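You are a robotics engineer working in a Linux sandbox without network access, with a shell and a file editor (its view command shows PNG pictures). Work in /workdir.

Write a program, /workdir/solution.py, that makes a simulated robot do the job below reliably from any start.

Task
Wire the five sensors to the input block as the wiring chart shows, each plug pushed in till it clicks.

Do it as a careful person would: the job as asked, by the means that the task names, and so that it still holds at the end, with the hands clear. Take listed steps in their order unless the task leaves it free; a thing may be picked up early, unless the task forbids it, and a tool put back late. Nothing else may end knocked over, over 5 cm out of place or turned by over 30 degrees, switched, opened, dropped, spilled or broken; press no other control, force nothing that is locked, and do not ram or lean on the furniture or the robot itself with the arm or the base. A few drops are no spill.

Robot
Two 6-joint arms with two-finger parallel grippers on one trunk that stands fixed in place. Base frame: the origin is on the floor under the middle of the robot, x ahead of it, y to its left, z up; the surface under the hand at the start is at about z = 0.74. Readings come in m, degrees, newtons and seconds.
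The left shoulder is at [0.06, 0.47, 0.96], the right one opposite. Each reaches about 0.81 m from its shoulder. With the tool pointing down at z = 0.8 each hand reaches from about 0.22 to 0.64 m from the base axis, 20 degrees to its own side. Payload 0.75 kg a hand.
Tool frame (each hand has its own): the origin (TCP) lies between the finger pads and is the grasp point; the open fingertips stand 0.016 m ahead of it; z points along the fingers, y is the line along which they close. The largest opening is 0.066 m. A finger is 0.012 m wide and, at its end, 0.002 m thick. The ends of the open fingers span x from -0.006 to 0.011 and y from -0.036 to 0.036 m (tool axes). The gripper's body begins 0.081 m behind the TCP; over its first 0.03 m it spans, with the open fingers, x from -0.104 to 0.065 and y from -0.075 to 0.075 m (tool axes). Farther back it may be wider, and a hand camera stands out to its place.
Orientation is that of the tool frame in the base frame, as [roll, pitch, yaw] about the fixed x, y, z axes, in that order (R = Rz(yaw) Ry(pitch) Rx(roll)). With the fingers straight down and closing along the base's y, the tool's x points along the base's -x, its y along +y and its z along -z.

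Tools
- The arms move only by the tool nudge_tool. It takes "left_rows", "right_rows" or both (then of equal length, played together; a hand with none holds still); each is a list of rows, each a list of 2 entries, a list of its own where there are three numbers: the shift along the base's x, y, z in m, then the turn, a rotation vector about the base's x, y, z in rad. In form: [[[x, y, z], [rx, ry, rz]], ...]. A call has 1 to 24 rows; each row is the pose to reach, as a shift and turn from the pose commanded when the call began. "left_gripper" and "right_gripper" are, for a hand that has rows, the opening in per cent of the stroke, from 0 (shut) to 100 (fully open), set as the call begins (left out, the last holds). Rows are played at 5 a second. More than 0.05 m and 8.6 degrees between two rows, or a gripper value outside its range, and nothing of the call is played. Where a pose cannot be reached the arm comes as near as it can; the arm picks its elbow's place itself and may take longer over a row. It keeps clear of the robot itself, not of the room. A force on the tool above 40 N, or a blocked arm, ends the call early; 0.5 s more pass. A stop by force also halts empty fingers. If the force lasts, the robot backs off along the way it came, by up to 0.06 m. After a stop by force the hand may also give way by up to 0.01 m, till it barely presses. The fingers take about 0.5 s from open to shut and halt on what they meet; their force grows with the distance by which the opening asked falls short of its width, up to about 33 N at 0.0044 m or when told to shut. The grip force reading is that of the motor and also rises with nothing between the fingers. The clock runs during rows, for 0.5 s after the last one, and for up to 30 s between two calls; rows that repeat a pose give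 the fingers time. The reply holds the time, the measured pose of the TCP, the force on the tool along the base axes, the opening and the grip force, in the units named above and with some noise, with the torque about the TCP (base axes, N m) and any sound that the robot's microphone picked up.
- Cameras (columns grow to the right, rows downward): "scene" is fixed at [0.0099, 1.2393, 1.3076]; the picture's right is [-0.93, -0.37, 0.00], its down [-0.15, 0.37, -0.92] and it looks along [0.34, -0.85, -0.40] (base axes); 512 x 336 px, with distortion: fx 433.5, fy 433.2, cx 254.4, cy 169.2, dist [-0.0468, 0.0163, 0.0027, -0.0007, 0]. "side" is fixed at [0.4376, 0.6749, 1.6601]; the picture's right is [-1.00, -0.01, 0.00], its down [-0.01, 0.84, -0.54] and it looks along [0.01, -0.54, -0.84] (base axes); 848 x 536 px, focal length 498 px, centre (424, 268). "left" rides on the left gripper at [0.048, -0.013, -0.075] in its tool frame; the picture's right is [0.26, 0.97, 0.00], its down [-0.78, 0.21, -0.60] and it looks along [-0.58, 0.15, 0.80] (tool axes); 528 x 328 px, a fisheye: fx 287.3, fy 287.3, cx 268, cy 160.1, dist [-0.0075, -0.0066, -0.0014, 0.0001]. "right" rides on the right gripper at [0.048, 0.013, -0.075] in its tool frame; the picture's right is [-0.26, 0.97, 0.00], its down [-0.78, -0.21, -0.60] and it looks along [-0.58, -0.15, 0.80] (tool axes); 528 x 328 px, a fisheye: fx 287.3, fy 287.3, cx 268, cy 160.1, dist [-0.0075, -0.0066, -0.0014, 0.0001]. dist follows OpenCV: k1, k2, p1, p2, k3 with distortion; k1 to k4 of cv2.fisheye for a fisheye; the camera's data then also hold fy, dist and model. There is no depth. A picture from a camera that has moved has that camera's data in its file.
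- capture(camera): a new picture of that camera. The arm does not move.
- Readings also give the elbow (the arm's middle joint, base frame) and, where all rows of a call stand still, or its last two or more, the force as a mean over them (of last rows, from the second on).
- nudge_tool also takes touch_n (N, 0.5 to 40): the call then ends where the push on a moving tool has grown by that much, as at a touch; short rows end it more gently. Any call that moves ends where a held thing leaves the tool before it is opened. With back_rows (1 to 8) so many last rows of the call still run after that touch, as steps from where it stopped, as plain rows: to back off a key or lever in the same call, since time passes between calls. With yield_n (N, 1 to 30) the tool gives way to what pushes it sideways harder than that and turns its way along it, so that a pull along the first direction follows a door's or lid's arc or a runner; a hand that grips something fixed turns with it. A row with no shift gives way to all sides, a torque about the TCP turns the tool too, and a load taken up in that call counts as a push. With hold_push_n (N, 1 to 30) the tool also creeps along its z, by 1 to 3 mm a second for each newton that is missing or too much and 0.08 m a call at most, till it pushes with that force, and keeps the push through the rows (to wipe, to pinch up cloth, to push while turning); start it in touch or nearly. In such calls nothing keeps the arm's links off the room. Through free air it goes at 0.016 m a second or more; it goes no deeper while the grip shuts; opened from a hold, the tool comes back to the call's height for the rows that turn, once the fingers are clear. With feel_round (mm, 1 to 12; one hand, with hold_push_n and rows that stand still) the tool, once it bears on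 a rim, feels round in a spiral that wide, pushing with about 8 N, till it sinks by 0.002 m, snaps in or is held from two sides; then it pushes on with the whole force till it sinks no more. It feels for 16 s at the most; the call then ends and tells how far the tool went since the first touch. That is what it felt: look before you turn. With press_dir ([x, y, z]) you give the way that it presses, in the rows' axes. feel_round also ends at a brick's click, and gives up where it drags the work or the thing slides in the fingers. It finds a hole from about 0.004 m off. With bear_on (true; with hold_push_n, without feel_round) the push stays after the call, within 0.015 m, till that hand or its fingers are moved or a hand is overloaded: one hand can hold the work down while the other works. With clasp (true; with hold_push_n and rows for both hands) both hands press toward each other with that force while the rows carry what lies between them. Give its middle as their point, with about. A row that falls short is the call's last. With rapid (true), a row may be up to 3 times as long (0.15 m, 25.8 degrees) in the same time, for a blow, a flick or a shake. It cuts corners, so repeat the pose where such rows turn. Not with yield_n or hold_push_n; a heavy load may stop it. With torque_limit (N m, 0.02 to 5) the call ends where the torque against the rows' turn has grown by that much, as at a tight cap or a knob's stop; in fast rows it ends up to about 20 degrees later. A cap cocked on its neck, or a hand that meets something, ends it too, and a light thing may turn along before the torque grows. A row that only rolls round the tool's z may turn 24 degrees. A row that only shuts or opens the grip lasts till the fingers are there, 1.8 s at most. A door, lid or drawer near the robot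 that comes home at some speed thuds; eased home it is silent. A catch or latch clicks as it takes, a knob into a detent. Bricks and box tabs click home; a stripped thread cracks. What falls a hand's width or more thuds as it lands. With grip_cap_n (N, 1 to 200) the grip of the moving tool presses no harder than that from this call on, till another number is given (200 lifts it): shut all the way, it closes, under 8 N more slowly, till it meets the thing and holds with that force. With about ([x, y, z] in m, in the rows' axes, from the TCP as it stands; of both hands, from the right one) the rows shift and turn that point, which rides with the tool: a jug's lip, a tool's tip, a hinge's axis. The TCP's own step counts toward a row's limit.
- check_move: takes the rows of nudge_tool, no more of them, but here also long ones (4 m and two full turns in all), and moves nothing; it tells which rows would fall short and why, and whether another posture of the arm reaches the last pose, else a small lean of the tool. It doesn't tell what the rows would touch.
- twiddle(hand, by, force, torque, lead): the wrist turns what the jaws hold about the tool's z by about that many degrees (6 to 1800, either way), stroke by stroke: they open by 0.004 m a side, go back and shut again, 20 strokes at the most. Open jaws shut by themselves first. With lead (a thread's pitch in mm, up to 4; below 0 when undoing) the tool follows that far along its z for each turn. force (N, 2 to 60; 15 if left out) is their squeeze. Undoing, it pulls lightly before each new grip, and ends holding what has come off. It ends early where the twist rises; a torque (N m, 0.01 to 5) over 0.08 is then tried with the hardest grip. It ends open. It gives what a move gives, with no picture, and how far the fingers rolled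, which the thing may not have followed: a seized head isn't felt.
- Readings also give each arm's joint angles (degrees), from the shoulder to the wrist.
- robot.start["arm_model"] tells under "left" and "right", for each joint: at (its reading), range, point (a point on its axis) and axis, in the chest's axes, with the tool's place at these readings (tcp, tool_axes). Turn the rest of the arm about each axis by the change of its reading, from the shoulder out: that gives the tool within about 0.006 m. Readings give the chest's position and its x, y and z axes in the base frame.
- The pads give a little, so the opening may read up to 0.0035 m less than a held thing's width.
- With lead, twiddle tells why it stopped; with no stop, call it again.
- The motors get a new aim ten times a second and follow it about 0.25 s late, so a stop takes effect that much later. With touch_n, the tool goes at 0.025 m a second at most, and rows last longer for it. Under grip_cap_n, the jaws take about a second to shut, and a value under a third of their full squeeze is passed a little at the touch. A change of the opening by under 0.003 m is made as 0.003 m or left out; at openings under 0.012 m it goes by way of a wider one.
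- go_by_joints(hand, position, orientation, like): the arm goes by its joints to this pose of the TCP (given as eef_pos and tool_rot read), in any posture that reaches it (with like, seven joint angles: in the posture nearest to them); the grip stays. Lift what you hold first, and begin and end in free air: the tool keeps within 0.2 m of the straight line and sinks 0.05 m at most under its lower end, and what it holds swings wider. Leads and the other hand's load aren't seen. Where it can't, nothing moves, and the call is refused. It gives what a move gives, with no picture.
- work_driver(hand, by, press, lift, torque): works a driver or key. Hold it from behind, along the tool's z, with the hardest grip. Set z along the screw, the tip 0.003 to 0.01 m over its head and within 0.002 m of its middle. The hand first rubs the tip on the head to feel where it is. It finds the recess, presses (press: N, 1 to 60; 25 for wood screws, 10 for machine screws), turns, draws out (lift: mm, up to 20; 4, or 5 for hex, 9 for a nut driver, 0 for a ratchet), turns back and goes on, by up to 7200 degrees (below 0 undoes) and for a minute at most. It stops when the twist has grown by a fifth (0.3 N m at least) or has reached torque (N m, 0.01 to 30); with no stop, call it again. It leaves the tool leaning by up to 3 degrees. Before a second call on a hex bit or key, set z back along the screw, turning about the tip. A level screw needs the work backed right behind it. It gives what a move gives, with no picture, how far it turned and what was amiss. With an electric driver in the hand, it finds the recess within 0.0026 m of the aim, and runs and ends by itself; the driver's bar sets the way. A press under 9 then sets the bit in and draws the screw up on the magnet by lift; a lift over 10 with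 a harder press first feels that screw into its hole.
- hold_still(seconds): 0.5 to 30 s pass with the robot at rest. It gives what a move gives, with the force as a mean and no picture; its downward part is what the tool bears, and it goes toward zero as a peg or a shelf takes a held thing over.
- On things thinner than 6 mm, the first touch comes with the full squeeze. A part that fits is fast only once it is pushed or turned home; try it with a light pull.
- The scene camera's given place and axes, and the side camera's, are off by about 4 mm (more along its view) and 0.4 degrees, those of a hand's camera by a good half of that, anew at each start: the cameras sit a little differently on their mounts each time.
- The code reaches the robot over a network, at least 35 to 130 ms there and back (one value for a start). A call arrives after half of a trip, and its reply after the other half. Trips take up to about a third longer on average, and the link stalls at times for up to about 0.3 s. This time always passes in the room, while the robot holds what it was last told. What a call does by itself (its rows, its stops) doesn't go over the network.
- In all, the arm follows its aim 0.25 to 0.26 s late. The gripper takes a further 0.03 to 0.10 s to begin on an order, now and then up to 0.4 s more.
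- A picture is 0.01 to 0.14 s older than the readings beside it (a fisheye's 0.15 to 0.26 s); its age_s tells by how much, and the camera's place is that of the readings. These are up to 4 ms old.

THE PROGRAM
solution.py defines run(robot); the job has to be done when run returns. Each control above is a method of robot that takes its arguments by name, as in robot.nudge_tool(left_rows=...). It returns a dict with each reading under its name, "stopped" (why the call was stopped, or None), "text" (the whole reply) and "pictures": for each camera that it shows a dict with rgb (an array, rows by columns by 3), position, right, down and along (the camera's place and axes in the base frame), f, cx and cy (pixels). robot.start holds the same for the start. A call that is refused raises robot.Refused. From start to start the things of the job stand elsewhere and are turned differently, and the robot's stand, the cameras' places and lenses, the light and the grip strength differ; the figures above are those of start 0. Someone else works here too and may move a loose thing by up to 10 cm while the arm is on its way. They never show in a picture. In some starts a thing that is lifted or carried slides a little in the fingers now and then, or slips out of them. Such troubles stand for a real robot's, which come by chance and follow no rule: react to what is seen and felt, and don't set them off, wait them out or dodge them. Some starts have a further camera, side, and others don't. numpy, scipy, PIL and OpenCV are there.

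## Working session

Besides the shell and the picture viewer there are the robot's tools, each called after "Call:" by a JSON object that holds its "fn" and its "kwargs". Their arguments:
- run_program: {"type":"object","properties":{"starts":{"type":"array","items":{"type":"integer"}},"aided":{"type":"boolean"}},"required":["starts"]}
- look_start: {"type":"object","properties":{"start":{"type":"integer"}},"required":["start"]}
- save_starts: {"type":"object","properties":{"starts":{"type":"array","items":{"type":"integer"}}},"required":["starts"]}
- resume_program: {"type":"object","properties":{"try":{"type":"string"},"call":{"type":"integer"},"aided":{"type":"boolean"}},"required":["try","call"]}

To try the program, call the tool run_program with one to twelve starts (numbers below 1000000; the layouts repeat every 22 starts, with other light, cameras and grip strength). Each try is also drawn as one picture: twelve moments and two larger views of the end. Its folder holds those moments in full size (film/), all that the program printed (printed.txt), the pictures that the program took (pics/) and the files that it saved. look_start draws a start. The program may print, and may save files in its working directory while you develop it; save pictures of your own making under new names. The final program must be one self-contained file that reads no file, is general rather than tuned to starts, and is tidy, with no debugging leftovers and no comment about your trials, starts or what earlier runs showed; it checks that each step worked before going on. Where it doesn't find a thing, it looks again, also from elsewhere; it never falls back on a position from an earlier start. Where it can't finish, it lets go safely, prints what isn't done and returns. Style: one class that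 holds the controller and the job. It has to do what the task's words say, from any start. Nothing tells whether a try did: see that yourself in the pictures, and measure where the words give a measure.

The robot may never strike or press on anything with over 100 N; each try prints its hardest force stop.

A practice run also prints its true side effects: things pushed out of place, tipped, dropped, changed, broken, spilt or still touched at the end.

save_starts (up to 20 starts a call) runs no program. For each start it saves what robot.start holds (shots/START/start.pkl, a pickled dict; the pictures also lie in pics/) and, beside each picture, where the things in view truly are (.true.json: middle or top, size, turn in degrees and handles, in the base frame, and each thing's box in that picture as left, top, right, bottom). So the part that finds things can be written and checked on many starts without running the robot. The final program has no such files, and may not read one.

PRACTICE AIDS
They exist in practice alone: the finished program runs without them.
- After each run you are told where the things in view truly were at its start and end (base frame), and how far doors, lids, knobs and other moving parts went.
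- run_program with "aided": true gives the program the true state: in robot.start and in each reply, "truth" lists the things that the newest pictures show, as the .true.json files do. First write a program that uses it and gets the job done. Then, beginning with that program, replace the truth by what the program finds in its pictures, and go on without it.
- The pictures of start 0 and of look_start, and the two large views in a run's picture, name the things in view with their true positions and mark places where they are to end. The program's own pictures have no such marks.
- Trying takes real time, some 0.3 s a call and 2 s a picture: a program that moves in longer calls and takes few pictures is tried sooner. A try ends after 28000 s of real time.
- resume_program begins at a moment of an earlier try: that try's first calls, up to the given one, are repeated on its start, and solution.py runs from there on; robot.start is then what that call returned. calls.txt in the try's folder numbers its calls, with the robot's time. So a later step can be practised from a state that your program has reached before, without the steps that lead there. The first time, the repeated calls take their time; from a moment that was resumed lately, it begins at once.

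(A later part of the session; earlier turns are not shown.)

```bash
cd /workdir && sed -n 330,760p dev/main.py
```

```text
def solid(face, box, spacing=0.02):
    """Points all over a box (half width, front, back, top above the table) that stands at a face."""
    half, front, back, top = box
    u = np.linspace(-half, half, int(2 * half / spacing) + 2)
    return on_face(face, *np.meshgrid(u, TABLE - SOCKET_Z + np.array([0, top]), [front, back])).reshape(-1, 3)


def top_view(view, faces, centre, reach):
    """The table within reach (along x and y) of centre as a map with 1 mm cells.

    Its tones are lightness and warmth, both 1 on the bare top, also in shade; table marks the top's extent,
    and washed is the part of the picture that is too bright to show colours.
    """
    free = view.free.copy()
    for kind, face in faces.items():
        for box in BOXES[kind]:
            cv2.fillConvexPoly(free, cv2.convexHull(project(view, solid(face, box)).round().astype(np.int32)), 0)
    u, v = grid(*reach, CELL)
    points = np.dstack([centre[0] + u, centre[1] - v, 0 * u + PLUG_Z])
    rgb, seen = sample(Record(**{**vars(view), 'free': free}), view.rgb, points)
    colours = rgb[seen] if seen.any() else rgb.reshape(-1, 3)
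    warm = colours[:, 0] - colours[:, 2]
    rgb = rgb / (np.median(colours[warm >= np.percentile(warm, 45)], 0) + 1)
    pale = np.clip((rgb[..., 2] - rgb[..., 0]) / (0.27 * np.maximum(grey(rgb), 0.3)), 0, 1)
    wood = cv2.erode((seen & (cv2.blur(pale, (3, 3)) < 0.3) & (grey(rgb) > 0.3)).astype(np.float32), np.ones((3, 3)))
    blur = lambda image: cv2.GaussianBlur(image, (0, 0), 7) + 0.02
    light = np.minimum(grey(rgb) * blur(wood) / blur(grey(rgb) * wood), 1.15)
    matt = cv2.morphologyEx(light, cv2.MORPH_OPEN, np.ones((5, 5), np.uint8))
    bare = (1 - pale) * np.clip((light - 0.3) / 0.25, 0, 1)
    table, patches = np.zeros(seen.shape, np.uint8), cv2.morphologyEx(wood, cv2.MORPH_OPEN, np.ones((5, 5)))
    if patches.any():
        cv2.fillConvexPoly(table, cv2.convexHull(cv2.findNonZero(patches)), 1)
    return Record(tones=np.dstack([matt, bare]).astype(np.float32), seen=seen, table=seen & (table > 0),
                  washed=np.mean(colours[:, 1] > 250), origin=points[0, 0, :2], camera=view.place)


def read_map(top, image, poses, u, v):
    """A top view's values at u ahead and v to the left of each pose (x, y, yaw)."""
    x, y, yaw = np.reshape(poses, (-1, 3)).T[..., None]
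    u, v = u.ravel(), v.ravel()
    cells = (np.dstack([x + u * np.cos(yaw) - v * np.sin(yaw), y + u * np.sin(yaw) + v * np.cos(yaw)])
             - top.origin) / CELL
    return cv2.remap(image.astype(np.float32), cells.astype(np.float32), None, cv2.INTER_LINEAR)


def paint_plug(u, v):
    """Tones of a plug that points along u."""
    tones = np.ones(u.shape + (2,))
    for rear, front, radius, light in PLUG_PARTS:
        tones[(u > rear) & (u <= front) & (abs(v) < radius)] = (light, 0)
    return tones


def plug_matcher(top, step):
    """A function that tells how well plugs lying at poses (x, y, yaw) fit a top view."""
    u, v = grid(0.033, 0.0105, step)
    u, share = u - 0.003, np.array([1, 0.5 * (1 - top.washed) ** 2])
    pattern = render(paint_plug, u, v, max(step, 0.002)).reshape(1, -1, 2)
    image = np.dstack([top.tones, top.seen, top.table]).astype(np.float32)

    def match(poses):
        patch = read_map(top, image, poses, u, v)
        seen = np.where(pattern[..., 1:] < 0.2, patch[..., 2:3], patch[..., 3:]) > 0.99
        weight = seen / np.maximum(seen.sum(1, keepdims=True), 1)
        a, b = [c - (c * weight).sum(1, keepdims=True) for c in (patch[..., :2], pattern)]
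        total = lambda c: (c * weight * share).sum((1, 2))
        trust = np.clip(2.5 * seen.mean((1, 2)) - 1.1, 0, 1)
        return trust * total(a * b) / np.sqrt(total(a * a) * total(b * b) + 1e-6)

    return match


def find_plugs(top):
    """Plugs lying in a top view, best first."""
    dark = (top.tones[..., 0] < 0.72) & top.seen
    spots = (cv2.blur(np.float32(dark), (5, 5)) > 0.8) & (cv2.blur(np.float32(top.table & ~dark), (35, 35)) > 0.15)
    spots = top.origin + np.argwhere(spots[::3, ::3])[:, ::-1] * 3 * CELL
    rough, fine, yaws = plug_matcher(top, 0.003), plug_matcher(top, 0.001), np.arange(0, 360, 10) * DEG
    guesses = []
    for spot in spots[:2000]:
        poses = np.c_[spot + 0.004 * np.c_[np.cos(yaws), np.sin(yaws)], yaws]
        scores = rough(poses)
        guesses.append((scores.max(), poses[scores.argmax()]))
    plugs, tried = [], []
    for score, pose in sorted(guesses, key=lambda guess: -guess[0]):
        if score < 0.45 or any(np.linalg.norm((pose - other)[:2]) < 0.008 and abs(wrap(pose - other)[2]) < 0.5
                               for other in tried):
            continue
        tried.append(pose)
        fit = minimize(lambda p: -fine(p)[0], pose, method='Nelder-Mead', options=dict(
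            initial_simplex=pose + np.diag([0.002, 0.002, 0.1, 0])[:, :3], xatol=1e-4, fatol=1e-3))
        if -fit.fun > 0.65 + 0.1 * top.washed:
            plugs.append(Record(place=np.r_[fit.x[:2], PLUG_Z], yaw=wrap(fit.x[2]), score=-fit.fun, top=top))
    return distinct(plugs)


def distinct(plugs):
    """The best of each group of finds that claim the same plug body."""
    kept = []
    for plug in sorted(plugs, key=lambda plug: -plug.score):
        body = plug.place + np.outer([-0.012, -0.004, 0.004], heading(plug.yaw))
        if all(np.linalg.norm(body[:, None] - other, axis=-1).min() > 0.009 for _, other in kept):
            kept.append((plug, body))
    return [plug for plug, _ in kept]


def apart(plug, other):
    return np.linalg.norm(plug.place - other.place)


def displaced(plugs, others):
    """The plugs that lie where none of the others lay."""
    return [plug for plug in plugs if all(apart(plug, other) > 0.005 for other in others)]


def match_up(plugs, others):
    """Pairs of a plug and one of the others, chosen so that they lie closest in all."""
    gaps = np.reshape([apart(*pair) ** 2 for pair in product(plugs, others)], (len(plugs), len(others)))
    return [(plugs[i], others[j]) for i, j in zip(*linear_sum_assignment(np.minimum(gaps, 0.15 ** 2)))]


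def clutter_at(plug, u, v):
    """Whether something lies on the table at u ahead of a plug's middle and v to its left."""
    clutter = (1 - plug.top.tones[..., 1]) * plug.top.table
    return read_map(plug.top, clutter, [*plug.place[:2], plug.yaw], u, v).reshape(u.shape)


def straddling(plug):
    """The best place to lower the open fingers beside a plug."""
    options = []
    for along in (-0.004, -0.007, -0.010, -0.001, 0.002):
        cost, inner = 40 * abs(along + 0.004) + 5 * max(0, 0.86 - plug.score), []
        for side in (1, -1):
            u, v = np.meshgrid(along + np.arange(-7, 8) * CELL, np.arange(0.0075, 0.0201, CELL / 2))
            blocked = np.r_[np.sort(clutter_at(plug, u, side * v), axis=1)[:, -2] > 0.55, True]
            first = blocked[:5].argmin()
            room = (first + blocked[first:].argmax()) * CELL / 2 + 0.0005
            cost += 4 * max(0, 1 - room / 0.008) ** 2
            inner.append(np.clip(0.0055 + room / 2, 0.0085, 0.012))
        options.append(Record(cost=cost, along=along, shift=(inner[0] - inner[1]) / 2, opening=sum(inner), run=0))
    return min(options, key=lambda option: option.cost)


def raking(plug):
    """The best place to lower the shut fingers ahead of a plug's pin, to rake leads off it as they run back."""
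    u, v = grid(0.007, 0.006, CELL)
    options = [Record(cost=0.4 + 15 * (run - 0.038) + 12 * np.mean(clutter_at(plug, u + run - 0.004, v) > 0.55),
                      along=-0.004, shift=0, opening=0.024, run=run) for run in np.arange(0.038, 0.065, 0.003)]
    return min(options, key=lambda option: option.cost)


def plug_ends(view, place, axis):
    """How far the two ends of a plug's dark part are seen ahead of where they would be at a place, and how sharply."""
    behind = (view.place - place) @ axis
    above = view.place - place - behind * axis
    height = np.linalg.norm(above)
    u, v = grid(0.045, 0.001, 0.00025)
    patch, _ = sample(view, view.rgb, place + u[..., None] * axis + v[..., None] * np.cross(axis, above / height))
    rise = np.gradient(cv2.GaussianBlur(np.log(np.abs(patch).max(-1).mean(0) + 12)[None], (0, 0), 2.5)[0])
    ends = []
    for along, radius, sign in ((-0.025, 0.0025, -1), (0.0075, 0.0068, 1)):
        shift = u[0] - along - (along - behind) * radius / (height - radius)
        edge = sign * rise * (abs(shift) < 0.006)
        ends.append((shift[edge.argmax()], edge.max()))
    return np.transpose(ends)


def lead_contrast(view, face, slot):
    """How much a white lead stands out, from the table and from the dark boot, where a seated plug would end."""
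    u, out = np.meshgrid(slot + np.arange(-9, 10) * CELL, [0.034, 0.036, 0.038, 0.0445, 0.0465, 0.0485])
    blue, seen = sample(view, view.rgb[..., 2] + 12, on_face(face, u, 0, -out))
    boot, lead = blue[:3].mean(0), blue[3:].min(0)
    return np.max(lead[6:13] / np.max([lead[:7], lead[12:], 1.5 * boot[6:13]], 0)) if seen.all() else 0


def hand_points(opening):
    """Points that outline the gripper, in the tool frame; the first twelve are on the fingertips."""
    points = [[x, y * side, TIP[2] - rise] for rise in (0, 0.012, 0.025, 0.04, 0.052, 0.065) for side in (1, -1)
              for x in (-0.0016 - max(0.2 * rise, 0.7 * rise - 0.02), TIP[0], 0.0088 + 0.33 * rise)
              for y in (opening / 2, opening / 2 + 0.002 + 0.3 * rise)]
    for z in (-0.081, -0.111):
        points += [[x, y, z] for x in (-0.025, 0.025) for y in np.linspace(-0.075, 0.075, 7)]
        points += [[x, y, z] for x in (-0.104, -0.078, -0.052, 0.065) for y in (-0.035, 0, 0.035)]
    return np.array(points)


def usual_hold(tilt):
    """A plug's place and axis in the tool frame, where the tilted hand has taken it well."""
    axis = attitude(0, tilt, 0)[0]
    return Record(place=TIP - [0, 0, 0.006] + 0.004 * axis, tilt=tilt, axis=axis)


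def finger_outline(side):
    """Points on the edges of the open fingers' inner faces, in the tool frame."""
    points = []
    for y, front, rear in ((-side, 0.085, 0.359), (side, 0.20, 0.308)):
        corners = np.array([[-0.0016 - 0.03 * front, -0.014], [-0.0016, 0.016],
                            [0.0088, 0.016], [0.0088 + 0.02 * rear, -0.004]])
        for a, b, count in zip(corners, corners[1:], (10, 6, 10)):
            points += [[x, 0.0333 * y, z] for x, z in a + np.linspace(0.15, 0.85, count)[:, None] * (b - a)]
    return np.array(points)


# ---------------------------------------------------------------- controller and job

class Wiring:
    def __init__(self, robot):
        self.robot = robot
        self.left, self.right = self.make_arm('left', 1, 'rail'), self.make_arm('right', -1, 'block')
        self.arms = (self.left, self.right)
        self.faces, self.chart, self.clicks, self.missed = {}, None, 0, []
        self.read(robot.start)

    # ------------------------------------------------------------ moving

    def make_arm(self, name, side, device):
        start = self.robot.start
        given, chest = start['arm_model'][name], np.array(start['chest position'])
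        low, high = np.radians(given['range'])[JOINTS].T
        lines = np.array(given['axis'])[JOINTS]
        model = Record(q=np.radians(given['at'])[JOINTS], low=low + 0.008, high=high - 0.008,
                       lines=lines / np.linalg.norm(lines, axis=1)[:, None],
                       points=np.array(given['point'])[JOINTS] + chest,
                       tcp=np.array(given['tcp']) + chest, axes=square_up(given['tool_axes']).T)
        return Record(name=name, side=side, device=device, model=model, offset=np.zeros(6), lag=np.zeros(6),
                      camera=None, mount=np.zeros(3), twist=np.zeros(3), free=None, studied=[],
                      table=None, plugs=[], others=[], slot=None, prices={}, tries=[], filled=[], held=None, stray=None)

    def other(self, arm):
        return self.right if arm is self.left else self.left

    def read(self, reply):
        """Take in the readings; arm.tcp and arm.axes are corrected by the calibration."""
        self.reply = reply
        for arm in self.arms:
            coarse = np.radians(reply[arm.name + '_joint angles'])[JOINTS]
            axes = Rotation.from_euler('xyz', reply[arm.name + '_tool_rot'], degrees=True).as_matrix()
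            fine = inverse(arm.model, np.array(reply[arm.name + '_eef_pos']), axes, coarse)
            arm.q = fine if fine is not None and np.abs(fine - coarse).max() < DEG else coarse
            arm.tcp, arm.axes, _ = forward(arm.model, arm.q + arm.offset)
            arm.gap, arm.force = reply[arm.name + '_finger_gap'], np.array(reply[arm.name + '_ft_force'])

    def angles(self, arm, tcp=None, angles=None):
        """Yaw, tilt and roll, with the yaw taken within the range of the last joint."""
        tcp, angles = (arm.tcp, angles_of(arm.axes)) if tcp is None else (tcp, np.array(angles, float))
        out = tcp - arm.model.points[0]
        neutral = np.arctan2(out[1], out[0])
        angles[0] = neutral + wrap(angles[0] - neutral)
        return angles

    def steps_to(self, arm, tcp, angles, pace):
        turn = self.angles(arm, tcp, angles) - self.angles(arm)
        return int(np.ceil(max(np.linalg.norm(tcp - arm.tcp) / 0.03, np.linalg.norm(turn) / (6 * DEG), 0.01) / pace))

    def path(self, arm, tcp, angles, count):
        """Joint readings along the straight way to a pose, or None if the arm cannot follow it."""
        start, end = self.angles(arm), self.angles(arm, tcp, angles)
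        q, way = arm.q + arm.offset, []
        for part in np.arange(1, count + 1) / count:
            q = inverse(arm.model, arm.tcp + part * (tcp - arm.tcp), attitude(*(start + part * (end - start))), q)
            if q is None:
                return None
            way.append(q - arm.offset)
        return way

    def play(self, aims, **options):
        """Play each arm's joint aims as rows; arm.lag is how far the aim then lies beyond the joints."""
        for arm, way in aims:
            origin, axes, _ = forward(arm.model, arm.q + arm.lag)
            options[arm.name + '_rows'] = [[(tcp - origin).tolist(), turn_between(axes, turned).tolist()]
                                           for tcp, turned, _ in (forward(arm.model, q) for q in way)]
        self.read(self.robot.nudge_tool(**options))
        self.clicks += 'snap' in str(self.reply.get('heard'))
        for arm, way in aims:
            arm.lag = np.zeros(6) if self.reply['stopped'] else way[-1] - arm.q
        for arm in self.arms:
            if arm.held and arm.gap < 0.003:
                arm.stray, arm.held = self.held_place(arm), None
                raise RuntimeError(f'a plug slipped out of the {arm.name} hand')
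        return not self.reply['stopped']

    def aim(self, arm, target, count):
        """Lead the joints' aim evenly to a target, however far the arm stays behind it."""
        return self.play([(arm, [*np.linspace(arm.q + arm.lag, target, count + 1)[1:], target, target])])

    def follow(self, ways, **options):
        """Follow joint paths, leading each joint by the slack that its friction takes up."""
        aims, before = [], []
        for arm, way in ways:
            band = np.maximum(DEAD_BAND, np.abs(arm.lag)) if len(way) < 4 else DEAD_BAND
            lags = [arm.lag]
            for step in np.diff([arm.q, *way], axis=0):
                lags.append(np.clip(lags[-1] + 10 * step, -band, band))
            aims.append((arm, np.add(way, lags[1:])))
            before.append((arm, arm.q, lags[-1], np.abs(way - arm.q).max(0)))
        if not self.play(aims, **options):
            return False
        for arm, was, lag, travel in before:
            moved = (np.abs(arm.q - was) > 0.12 * DEG) | (travel > 2 * DEG)
            arm.lag = np.where(moved, np.clip(lag, -DEAD_BAND, DEAD_BAND),
                               np.clip(arm.lag, -2 * DEAD_BAND, 2 * DEAD_BAND))
        return True

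    def move(self, *goals, pace=1., **options):
        """Take arms straight to their goals (arm, tcp, angles) together."""
        count = max(self.steps_to(*goal, pace) for goal in goals)
        ways = [(goal[0], self.path(*goal, count)) for goal in goals]
        if any(way is None for _, way in ways):
            return False
        if count > 22:
            return (self.follow([(arm, way[:20]) for arm, way in ways], **options)
                    and self.move(*goals, pace=pace, **options))
        return self.follow([(arm, way + way[-1:] * 2) for arm, way in ways], **options)

    # ------------------------------------------------------------ looking and calibrating

    def look(self, arm):
        """A picture of the hand's camera, placed by the calibration."""
        picture = self.robot.capture(camera=arm.name)['pictures'][arm.name]
        if arm.camera is None:
            tcp, axes, _ = forward(arm.model, arm.q)
            arm.camera = dict(f=picture['f'], centre=np.array([picture['cx'], picture['cy']]),
                              lens=np.r_[picture['dist'][::-1], 1], seat=axes.T @ (picture['position'] - tcp),
                              seat_axes=axes.T @ square_up([picture['right'], picture['down'], picture['along']]).T)
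        view = Record(rgb=picture['rgb'].astype(np.float32), free=arm.free, q=arm.q, **arm.camera)
        return self.place_view(arm, view, arm.offset, arm.twist)

    @staticmethod
    def place_view(arm, view, offset, twist):
        tcp, axes, _ = forward(arm.model, view.q + offset)
        view.place, view.axes = tcp + axes @ (view.seat + arm.mount), axes @ view.seat_axes @ spin(twist)
        return view

    def learn_fingers(self, arm, views):
        """Find what the open fingers hide, and from their outline how the camera sits on the hand."""
        light = cv2.GaussianBlur(np.max([view.rgb.max(-1) for view in views], 0), (0, 0), 0.7)
        dark = light < 0.42 * np.median(light[:70, 200:330])
        _, parts, stats, _ = cv2.connectedComponentsWithStats(cv2.erode((~dark).astype(np.uint8), np.ones((5, 5))))
        between = binary_fill_holes(parts == 1 + stats[1:, cv2.CC_STAT_AREA].argmax())
        arm.free = cv2.erode(between.astype(np.uint8), np.ones((3, 3)))
        edge = cv2.GaussianBlur(distance_transform_edt(~dark) - distance_transform_edt(dark), (0, 0), 1)
        camera = Record(**{**vars(views[0]), 'place': views[0].seat, 'axes': views[0].seat_axes})
        outline = finger_outline(arm.side)
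        misfit = lambda mount: np.r_[map_coordinates(edge, project(camera, outline - mount).T[::-1], order=1,
                                                     mode='nearest'), mount / 0.003]
        for loss in ('soft_l1', 'cauchy'):
            arm.mount = least_squares(misfit, arm.mount, loss=loss, x_scale=1e-3).x
        for view in views:
            view.free = arm.free
            self.place_view(arm, view, arm.offset, arm.twist)

    def adjust(self, arm):
        """Fit the joints' reading errors and the device's place to all marks seen. Gives the misfit in pixels."""
        spread = np.array([0.3, 0.6, 0.6, 2.5, 2.5, 2.5, 0.2, 0.2, 0.2]) * DEG

        def misfit(x):
            errors = [project(self.place_view(arm, view, x[:6], x[6:9]), on_face(x[9:], *view.marks.T[:3]))
                      - view.marks[:, 3:] for view in arm.studied]
            return np.r_[np.concatenate(errors).ravel() / 0.5, x[:9] / spread]

        x = least_squares(misfit, np.r_[arm.offset, arm.twist, self.face(arm)], loss='soft_l1', x_scale=0.01).x
        arm.offset, arm.twist, self.faces[arm.device] = x[:6], x[6:9], x[9:]
        self.read(self.reply)
        return 0.5 * np.median(np.abs(misfit(x)))

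    def study(self, arm, view):
        """Add a picture of the arm's device to its calibration, if it shows enough marks."""
        for reach in (0.014, 0.006):
            marks = face_marks(view, arm.device, self.face(arm), reach)
            if len(marks) < 3:
                break
            view.marks = marks
            arm.studied = [seen for seen in arm.studied if seen is not view] + [view]
            self.adjust(arm)
        print(arm.name, len(marks), self.face(arm).round(4), np.degrees(arm.offset).round(2))  # dev

    def calibrated(self, arm):
        """Whether many marks were seen, those at both ends of the device among them, and all agree."""
        slots = [mark[0] for view in arm.studied for mark in view.marks]
        ends = SLOTS[arm.device][[0, -1]]
        print('calibrated', arm.name, len(slots), [slots.count(end) for end in ends], slots and self.adjust(arm))  # dev
        return len(slots) >= 20 and all(end in slots for end in ends) and self.adjust(arm) < 0.8

    def face_goal(self, arm, u, distance, height, yaw):
        """A goal from which the camera faces the point u of the arm's device."""
        yaw = self.face(arm)[2] + yaw * DEG
        tcp = on_face(self.face(arm), u, height) - distance * heading(yaw)
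        return self.first_free((arm, tcp, (yaw, tilt * DEG, -arm.side * roll * DEG))
                               for tilt, roll in ((9, 0), (12, 12), (15, 24), (20, 36)))

    def overlook(self, arms, x, spread, tilt):
        """Pictures from high over the table, with the hands that far to either side."""
        self.move(*[(arm, np.array([x, 0.06 + arm.side * spread, 1.0]), (0, tilt * DEG, 0)) for arm in arms],
                  **{arm.name + '_gripper': 100 for arm in arms})
        return [self.look(arm) for arm in arms]

    def locate_device(self, arm, view):
        """Begin the arm's calibration afresh with a picture, if its device is found there."""
        arm.offset, arm.twist, arm.studied = np.zeros(6), np.zeros(3), []
        self.read(self.reply)
        score, face = find_face(self.place_view(arm, view, arm.offset, arm.twist), arm.device, view.place[1])
        print(arm.name, arm.mount.round(4), score, face)  # dev
        if score > 0.55:
            self.faces[arm.device] = face
            self.study(arm, view)
        return bool(arm.studied)

    def find_devices(self):
        """Find the sensor rail and the input block, and calibrate each arm on its device."""
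        pictures = [self.overlook(self.arms, *pose) for pose in ((0.38, 0.27, -25), (0.33, 0.27, 5), (0.31, 0.2, 28))]
        for arm, views in zip(self.arms, zip(*pictures)):
            self.learn_fingers(arm, views)
        arms = self.arms
        for pose in (None, (0.13, 25), (0.33, 25), (0.25, 38), (0.42, 15), (0.2, 10)):
            views = self.overlook(arms, 0.3, *pose) if pose else pictures[-1]
            found = [arm for arm, view in zip(arms, views) if self.locate_device(arm, view)]
            for shot in ((0, 0.20, 0.13, 0), (0, 0.16, 0.10, 30), (0, 0.16, 0.10, -30), (0, 0.12, 0.07, 0),
                         (0.07, 0.08, 0.045, 0), (-0.07, 0.08, 0.045, 0)):
                goals = [goal for goal in (self.face_goal(arm, *shot) for arm in found) if goal]
                if goals and self.move(*goals):
                    for arm, _, _ in goals:
                        self.study(arm, self.look(arm))
            arms = [arm for arm in arms if not self.calibrated(arm)]
            if not arms:
                return
        raise RuntimeError(f'the {arms[0].device} was not found')

    def study_chart(self):
        """Read from the chart which input each sensor goes to."""
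```

```bash
cd /workdir && sed -n 760,1100p dev/main.py
```

```text
        """Read from the chart which input each sensor goes to."""
        arm, front = self.left, self.faces['rail'][0]
        digits = block_digits(self.right.studied, self.faces['block'])
        self.move(self.rest(self.left), self.rest(self.right))
        for back, aside, z, tilt in ((0.18, 0.03, 1.08, 18), (0.13, 0.08, 1.1, 12), (0.25, -0.03, 1.04, 26)):
            views = []
            for yaw in (10, -10, -30):
                if self.move((arm, np.array([front - back, self.middle() + aside, z]), (yaw * DEG, tilt * DEG, 0))):
                    views.append(self.look(arm))
            score, foot = find_chart(views) if views else (0, None)
            inputs = read_chart(views, foot, digits) if score > 0.5 else None
            if inputs is not None:
                self.chart = foot
                self.move(self.rest(arm))
                return inputs
        raise RuntimeError('the wiring chart could not be read')

    # ------------------------------------------------------------ places

    def face(self, arm):
        return self.faces[arm.device]

    def middle(self):
        return (self.faces['rail'][1] + self.faces['block'][1]) / 2

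    def outward(self, arm, place):
        """How far a place is from the middle, on the arm's side."""
        return arm.side * (place[1] - self.middle())

    def rest(self, arm):
        return arm, np.array([min(self.face(arm)[0] - 0.17, 0.38), self.middle() + arm.side * 0.3, 0.98]), (0, 0, 0)

    def mouth(self, arm, slot):
        return on_face(self.face(arm), SLOTS[arm.device][slot], 0)

    def clear(self, tcp, angles, opening, margin=0.004):
        """Whether the gripper keeps off the devices, their plugs, the chart and the robot's stand in this pose."""
        points = tcp + hand_points(opening) @ attitude(*angles).T
        margin = np.where(np.arange(len(points)) < 24, margin / 4, margin)
        height = points[:, 2] - TABLE

        def local(face, middle=0):
            out = points[:, :2] - face[:2]
            return np.abs(out @ heading(face[2] - np.pi / 2)[:2] - middle), out @ heading(face[2])[:2]

        hit = (points[:, 0] < STAND_FRONT) & (points[:, 2] < STAND_TOP)
        for arm in [arm for arm in self.arms if arm.device in self.faces]:
            plugs = [(SLOTS[arm.device][slot], PLUG_BOX) for slot in arm.filled]
            for middle, (half, front, back, top) in [(0, box) for box in BOXES[arm.device]] + plugs:
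                u, w = local(self.face(arm), middle)
                hit |= (u < half + margin) & (w > front - margin) & (w < back + margin) & (height < top + margin)
        if self.chart is not None:
            u, w = local(self.chart)
            hit |= (u < 0.23) & (height < 0.28) & (w > height * np.tan(CHART_LEAN) - 0.015)
        return not hit.any()

    def reachable(self, arm, tcp, angles):
        """Whether the arm has this pose with its elbow and wrist well bent."""
        model = arm.model
        wrist = tcp + attitude(*angles) @ model.axes.T @ (model.points[4] - model.tcp)
        span = np.linalg.norm(model.points[[1, 4]] - model.points[2], axis=1).sum()
        if not 0.2 < np.linalg.norm(wrist - model.points[1]) < span - 0.012:
            return False
        home = Record(model=model, q=model.q, offset=0, tcp=model.tcp, axes=model.axes)
        way = self.path(home, tcp, angles, 5)
        return way is not None and way[-1][4] > 11 * DEG

    def first_free(self, goals, opening=STROKE):
        """The first of these goals that is in reach and clear of everything."""
        return next((goal for goal in goals if self.clear(*goal[1:], opening) and self.reachable(*goal)), None)

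    def travel(self, goal, opening=None):
        """Go to a goal high enough to pass over plugs, leads and devices."""
        arm, tcp, _ = goal
        options = {} if opening is None else {arm.name + '_gripper': 100 * opening / STROKE}
        start, end = self.angles(arm), self.angles(*goal)
        for rise in (0, 0.04, 0.09):
            level = max(min(arm.tcp[2], tcp[2]), TABLE + 0.08) + rise
            corners = [np.r_[point[:2], max(point[2], level)] for point in (arm.tcp, tcp)]
            if all(self.clear(corners[0] + part * (corners[1] - corners[0]), start + part * (end - start),
                              max(arm.gap, opening or 0)) for part in np.linspace(0.05, 0.95, 12)):
                break
        if corners[0][2] > arm.tcp[2] + 0.004:
            self.move((arm, corners[0], start))
        if corners[1][2] > tcp[2] + 0.004:
            self.move((arm, corners[1], end), **options)
        if self.move(goal, **options):
            return True
        return not self.reply['stopped'] and self.move(self.rest(arm)) and self.move(goal, **options)

    # ------------------------------------------------------------ finding plugs

    def gaze(self, arm, target, yaw, distance, lean=0):
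        """A goal from which the camera looks down on a point of the table, with the camera's top towards yaw."""
        sight = np.array([-0.42, 0.14 * arm.side, 0.9]) * distance
        seat = np.array([0.048, -0.013 * arm.side, -0.075])
        leans = sorted(product((-22, -35, -8, 8), ROLLS), key=lambda a: abs(a[0] + 22) + abs(a[1] - lean))
        leans = [(yaw, tilt * DEG, roll * DEG) for tilt, roll in leans]
        return self.first_free((arm, target - attitude(*angles) @ (seat + sight), angles) for angles in leans)

    def plugs_in(self, top):
        """The loose plugs that a top view shows."""
        plugs = find_plugs(top)
        for arm in self.arms:
            taken = [on_face(self.face(arm), u, 0, w) for u in SLOTS[arm.device][arm.filled] for w in (-0.013, -0.03)]
            for place in taken + ([self.held_place(arm)] if arm.held else []):
                image = top.camera + (place - top.camera) * (PLUG_Z - top.camera[2]) / (place[2] - top.camera[2])
                plugs = [plug for plug in plugs if np.linalg.norm(plug.place - image) > 0.016]
        return plugs

    def survey(self, *arms):
        """Find the loose plugs that are for each arm, from more places while some are missing or doubtful."""
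        for arm in arms:
            arm.plugs = []
        for index, (back, out) in enumerate(SURVEY):
            for arm in arms:
                if index > 1 and sum(plug.score > 0.75 for plug in arm.plugs) + len(arm.filled) >= len(SENSORS):
                    continue
                target = np.array([self.face(arm)[0] - back, self.middle() + arm.side * out, PLUG_Z])
                goal = self.gaze(arm, target, arm.side * 90 * DEG, 0.36)
                if goal and self.travel(goal, STROKE):
                    top = top_view(self.look(arm), self.faces, target, (0.17, 0.22))
                    arm.plugs = distinct(arm.plugs + [plug for plug in self.plugs_in(top) if self.outward(
                        arm, plug.place + 0.15 * heading(plug.yaw)) > 0])
                    arm.table = arm.table if index and arm.table else top
        for arm in arms:  # dev
            print('survey', arm.name, [(*p.place[:2].round(3).tolist(), round(p.yaw / DEG), round(p.score, 2)) for p in arm.plugs])  # dev

    def look_closely(self, arm, plug):
        """The same plug as seen from close above, or None if it is not there any more.

        Where the first look shows it poorly, a second one is taken from the robot's side.
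        """
        finds = []
        for sight in ((plug.yaw, 0.22), (arm.side * 90 * DEG, 0.25, -arm.side * 12)):
            goal = self.gaze(arm, plug.place, *sight)
            if goal and self.travel(goal, STROKE):
                top = top_view(self.look(arm), self.faces, plug.place, (0.07, 0.07))
                finds += [seen for seen in self.plugs_in(top) if apart(seen, plug) < 0.009]
                print('  close', arm.name, round(plug.score, 2), [(seen.place[:2].round(4), round(seen.yaw / DEG), round(seen.score, 2)) for seen in finds])  # dev
            if any(seen.score > min(plug.score - 0.04, 0.8) for seen in finds):
                break
        return max(finds, key=lambda seen: seen.score, default=None)

    def find_partner(self, arm, across):
        """Draw the other hand's plug outward, and that far across, and see which plug on this side follows it."""
        other, before = self.other(arm), arm.plugs
        start, goal = self.shift_goal(other, 0), self.draw_goal(other, [across, other.side * TUG, 0])
        self.move(goal, pace=0.4, touch_n=26)
        if np.linalg.norm((goal[1] - other.tcp)[:2]) > 0.014:
            print('SNAG', other.name, (goal[1] - other.tcp).round(3))  # dev
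            self.move(start, pace=0.6)
            self.lift(other)
        self.survey(arm)
        pairs = match_up(displaced(arm.plugs, before), displaced(before, arm.plugs))
        moved = sorted(((other.side * (new.place - old.place)[1], new) for new, old in pairs
                        if apart(new, old) < 1.5 * TUG), key=lambda pair: -pair[0])
        print('tug', [(round(a, 4), round(np.linalg.norm(b.place - self.held_place(other)), 3)) for a, b in moved])  # dev
        taut = [(shift, new) for shift, new in moved if shift > 0.4 * TUG
                and abs(np.linalg.norm(new.place - self.held_place(other)) - LEAD_SPAN) < 0.032]
        if taut and all(new is taut[0][1] or shift < 0.65 * taut[0][0] for shift, new in taut):
            return taut[0][1]
        return None

    def find_stray(self, arm):
        """The plug that the hand has lost or laid down: the one that none of the other loose plugs accounts for."""
        self.survey(arm)
        for plug in displaced(arm.plugs, arm.others):
            if np.linalg.norm(plug.place - arm.stray) < 0.015:
                return plug
        pairs = match_up(arm.plugs, arm.others)
        surplus = [plug for plug in arm.plugs if all(plug is not known for known, _ in pairs)]
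        return surplus[0] if len(surplus) == 1 and len(arm.plugs) + len(arm.filled) == len(SENSORS) else None

    # ------------------------------------------------------------ taking plugs

    def price_tilts(self, arm):
        """How ill each tilt of the hand on a plug suits the socket that the plug is for."""
        prices = {}
        for tilt in TILTS:
            roll = self.socket_roll(arm, usual_hold(tilt - DEG), 50)
            if roll is not None:
                prices[tilt] = (roll / (35 * DEG)) ** 2 + ((tilt - TILTS[0]) / (25 * DEG)) ** 2
        if not prices:
            raise LookupError(f'no way to a socket of the {arm.device} was found')
        arm.prices = {tilt: min(prices.get(tilt, np.inf) - min(prices.values()), 3 + abs(tilt)) for tilt in TILTS}

    def plan_grasp(self, arm, plug):
        """The cheapest way to take a plug, if possible with the hand tilted as its socket needs."""
        leans = sorted((arm.prices[tilt] + (roll / (16 * DEG)) ** 2 + (roll / (22 * DEG)) ** 8, tilt, roll)
                       for tilt, roll in product(TILTS, np.array([0, 6, -6, 12, -12, 18, -18, 24, -24]) * DEG))
        for way in sorted((straddling(plug), raking(plug)), key=lambda way: way.cost):
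            hindrance = way.cost + 2 * sum(apart(plug, missed) < 0.005 for missed in self.missed)
            point = plug.place + way.along * heading(plug.yaw) + way.shift * heading(plug.yaw + np.pi / 2)
            for (price, tilt, roll), width in product(leans, (way.opening, min(way.opening, 0.019))):
                angles, run = (plug.yaw, tilt, roll), way.run * heading(plug.yaw)
                axes = attitude(*angles)
                depth = (PLUG_Z - TABLE + ((hand_points(width)[:12] - TIP) @ axes.T)[:, 2].min()) / -axes[2, 2]
                tcp, up = point - axes @ (TIP - [0, 0, depth]), axes[:, 2] / axes[2, 2]
                if (depth > (0.0022 if width > 0.019 else 0.0012)
                        and all(self.clear(tcp + shift, angles, width) for shift in (0, run))
                        and all(self.reachable(arm, tcp + shift, angles) for shift in (0, run + 0.07 * up))):
                    return Record(hindrance=hindrance, price=price, tcp=tcp, up=up, run=run, angles=angles,
                                  opening=width)
        return Record(hindrance=np.inf, price=np.inf)

    def grip(self, arm, opening):
        self.follow([(arm, [arm.q] * 2)], **{arm.name + '_gripper': 100 * opening / STROKE})

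    def held_place(self, arm):
        return arm.tcp + arm.axes @ arm.held.place

    def held_ends(self, arm, view):
        view.tag, view.held, view.gap = 'held', arm.held, arm.gap  # dev
        return plug_ends(view, self.held_place(arm), arm.axes @ arm.held.axis)[0]

    def gauge(self, arm, plug):
        """Measure how the gripped plug sits in the fingers; where its dark part looks too long, its pin is raised."""
        view, tilt = self.look(arm), self.angles(arm)[1]
        axis, _, up = attitude(0, tilt, 0)
        arm.held = Record(place=arm.axes.T @ (plug.place - arm.tcp) * [1, 0, 1], tilt=tilt, axis=axis)
        rear, front = self.held_ends(arm, view)
        print('  place', (arm.axes.T @ (plug.place - arm.tcp) * 1e3).round(1), 'ends', (np.r_[rear, front] * 1e3).round(1))  # dev
        arm.held.place += np.clip(np.median([rear, front, 0]), -0.003, 0.003) * axis
        arm.held.place += np.interp(front - rear, [0.0006, 0.0014, 0.0035], [0, 0.003, 0.007]) * up
        arm.held.ends = self.held_ends(arm, view)

    def firm(self, arm):
        """Whether the plug has neither slid nor tipped in the fingers; a lead may hide one of its ends."""
        ends = self.held_ends(arm, self.look(arm))
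        slide = ends - arm.held.ends
        tipped = min(ends[1] - ends[0], slide[1] - slide[0]) > 0.0009
        print('firm', arm.name, (slide * 1e3).round(1), arm.gap, (ends * 1e3).round(1), 'TIPPED' * bool(tipped))  # dev
        return GRIP_GAPS[0] < arm.gap < GRIP_GAPS[1] and np.abs(slide).min() < 0.0009 and not tipped

    def finger_height(self, arm):
        return (arm.tcp + hand_points(arm.gap)[:12] @ arm.axes.T)[:, 2].min() - TABLE

    def descend(self, arm, plan):
        """Bring the open fingers down on the table about a plug; False where they stop on something."""
        free = max(arm.force[2], 2)

        def lower(shift, rise, slack, pace):
            for _ in range(3):
                self.move((arm, plan.tcp + shift + rise * plan.up, plan.angles), pace=pace, touch_n=20)
                height = arm.tcp[2] - plan.tcp[2]
                if _: print('  deeper', _, rise, ((arm.tcp - plan.tcp - shift) * 1e3).round(1), round(arm.force[2] - free), arm.gap)  # dev
                if height < rise + slack or arm.force[2] > free + 6:
                    break
            return height < rise + max(slack, 0.0055 - rise, 0.0035)

        stages = ((0.033, 0.006, 0.7), (0.015, 0.0035, 0.3), (0.005, 0.0035, 0.25))
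        if not all(lower(plan.run, *stage) for stage in stages):
            return False
        if plan.run.any():
            lower(plan.run, 0.0015, 0.0015, 0.25)
            self.grip(arm, plan.opening)
            for part in (0.5, 0.1):
                lower(part * plan.run, 0.0015, 0.0015, 0.2)
        return lower(0, -0.0005, 0.0018, 0.25)

    def pick(self, arm, plug, limit=np.inf):
        """Take a plug by its body and draw it off the table and the device, if its hindrance is under limit."""
        seen = self.look_closely(arm, plug)
        plan = seen and self.plan_grasp(arm, seen)
        print('pick', arm.name, seen and (seen.place.round(4), round(seen.yaw / DEG), round(seen.score, 2)), plan and (round(plan.hindrance, 2), round(plan.price, 2), plan.price < 99 and (np.degrees(plan.angles).round(), plan.opening, round(np.linalg.norm(plan.run), 3))))  # dev
        self.missed.append(plug)
        if not (plan and plan.hindrance < limit and self.travel(
                (arm, plan.tcp + plan.run + 0.07 * plan.up, plan.angles), 0.002 if plan.run.any() else plan.opening)):
            return False
        if self.descend(arm, plan):
            height = self.finger_height(arm)  # dev
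            self.grip(arm, 0)
            print('  lowest', round(height, 4), 'gap', arm.gap, np.round(self.reply[arm.name + '_ft_force']))  # dev
        if not GRIP_GAPS[0] < arm.gap < GRIP_GAPS[1]:
            print('MISSED', arm.name, arm.gap)  # dev
            print(f'The {arm.name} hand missed a plug.')
            self.let_go(arm)
            return False
        self.gauge(arm, seen)
        arm.others, arm.stray, self.missed = [loose for loose in arm.plugs if loose is not plug], None, self.missed[:-1]
        if self.other(arm).held:
            self.move(self.shift_goal(self.other(arm), [0, arm.side * 0.02, 0]), pace=0.5)
        self.move(self.shift_goal(arm, 0.018 * plan.up), pace=0.5, **{arm.name + '_gripper': 0})
        if self.standoff(arm) < 0.07:
            self.move(self.draw_goal(arm, [self.standoff(arm) - 0.075, 0, 0]), pace=0.4)
        if self.among_wired_leads(arm):
            self.lift(arm)
        return True

    def let_go(self, arm):
        """Open the fingers a little and draw them off the plug."""
        arm.held = None
        self.grip(arm, 0.024)
        self.move(self.shift_goal(arm, -0.035 * arm.axes[:, 2]), pace=0.5)

    def ease(self, arm, plug):
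        """A cost that is low for a plug that is free now, but that wired leads will cover or push off the table."""
        plan, back = self.plan_grasp(arm, plug), self.face(arm)[0] - plug.place[0]
        return (5 * np.hypot(back / 0.27, self.outward(arm, plug.place) / 0.38) - 60 * max(0, back - 0.21)
                - 150 * max(0, 0.05 - back) + 0.6 * plan.hindrance + 0.15 * plan.price + 3 * (1 - plug.score))

    def one_lead_left(self):
        return all(len(arm.filled) == len(SENSORS) - 1 for arm in self.arms)

    def take_first_end(self):
        """Take a plug of any loose lead, but none on a side where the free end of a half wired lead lies."""
        self.survey(*self.arms)
        offers = [(arm, plug) for arm in self.arms for plug in arm.plugs
                  if len(arm.filled) >= len(self.other(arm).filled)]
        self.left.stray = self.right.stray = None
        if not offers:
            raise LookupError('no loose plug was found')
        self.pick(*min(offers, key=lambda offer: self.ease(*offer)))

    def take_other_end(self, arm):
        """Take the free plug of the lead that the other hand holds or has plugged in."""
        other = self.other(arm)
        if arm.stray is not None:
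            plug = self.find_stray(arm)
            print('stray', arm.name, arm.stray.round(3), plug and plug.place.round(3))  # dev
            if not plug and not other.held:
                raise LookupError(f'a plug for the {arm.device} was not found')
            if (plug and self.pick(arm, plug)) or not other.held:
                return
            y = (plug.place if plug else arm.stray)[1] + other.side * (LEAD_SPAN - 0.07)
            self.carry(self.outward_goal(other, np.array([self.face(other)[0] - 0.12, y, PLUG_Z + 0.018])))
            arm.stray = None
            self.survey(arm)
        plug, across = arm.plugs[0] if len(arm.plugs) == 1 and self.one_lead_left() else None, 0
        for turn, limit in enumerate((1.5, 2.5, 4.5, 6.5, 9)):
            if turn or not plug:
                plug = self.find_partner(arm, across)
            if plug and self.plan_grasp(arm, plug).hindrance < limit:
                if any(self.pick(arm, plug, limit + extra) for extra in (1, 3)):
                    return
            if self.outward(other, self.held_place(other)) > 0.5:
                break
            back = np.clip(0.26 - self.face(arm)[0] + plug.place[0], 0.08, 0.2) if plug else 0.13
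            across = np.clip(self.standoff(other) - back, -TUG, TUG)
        self.put_down(other)
```

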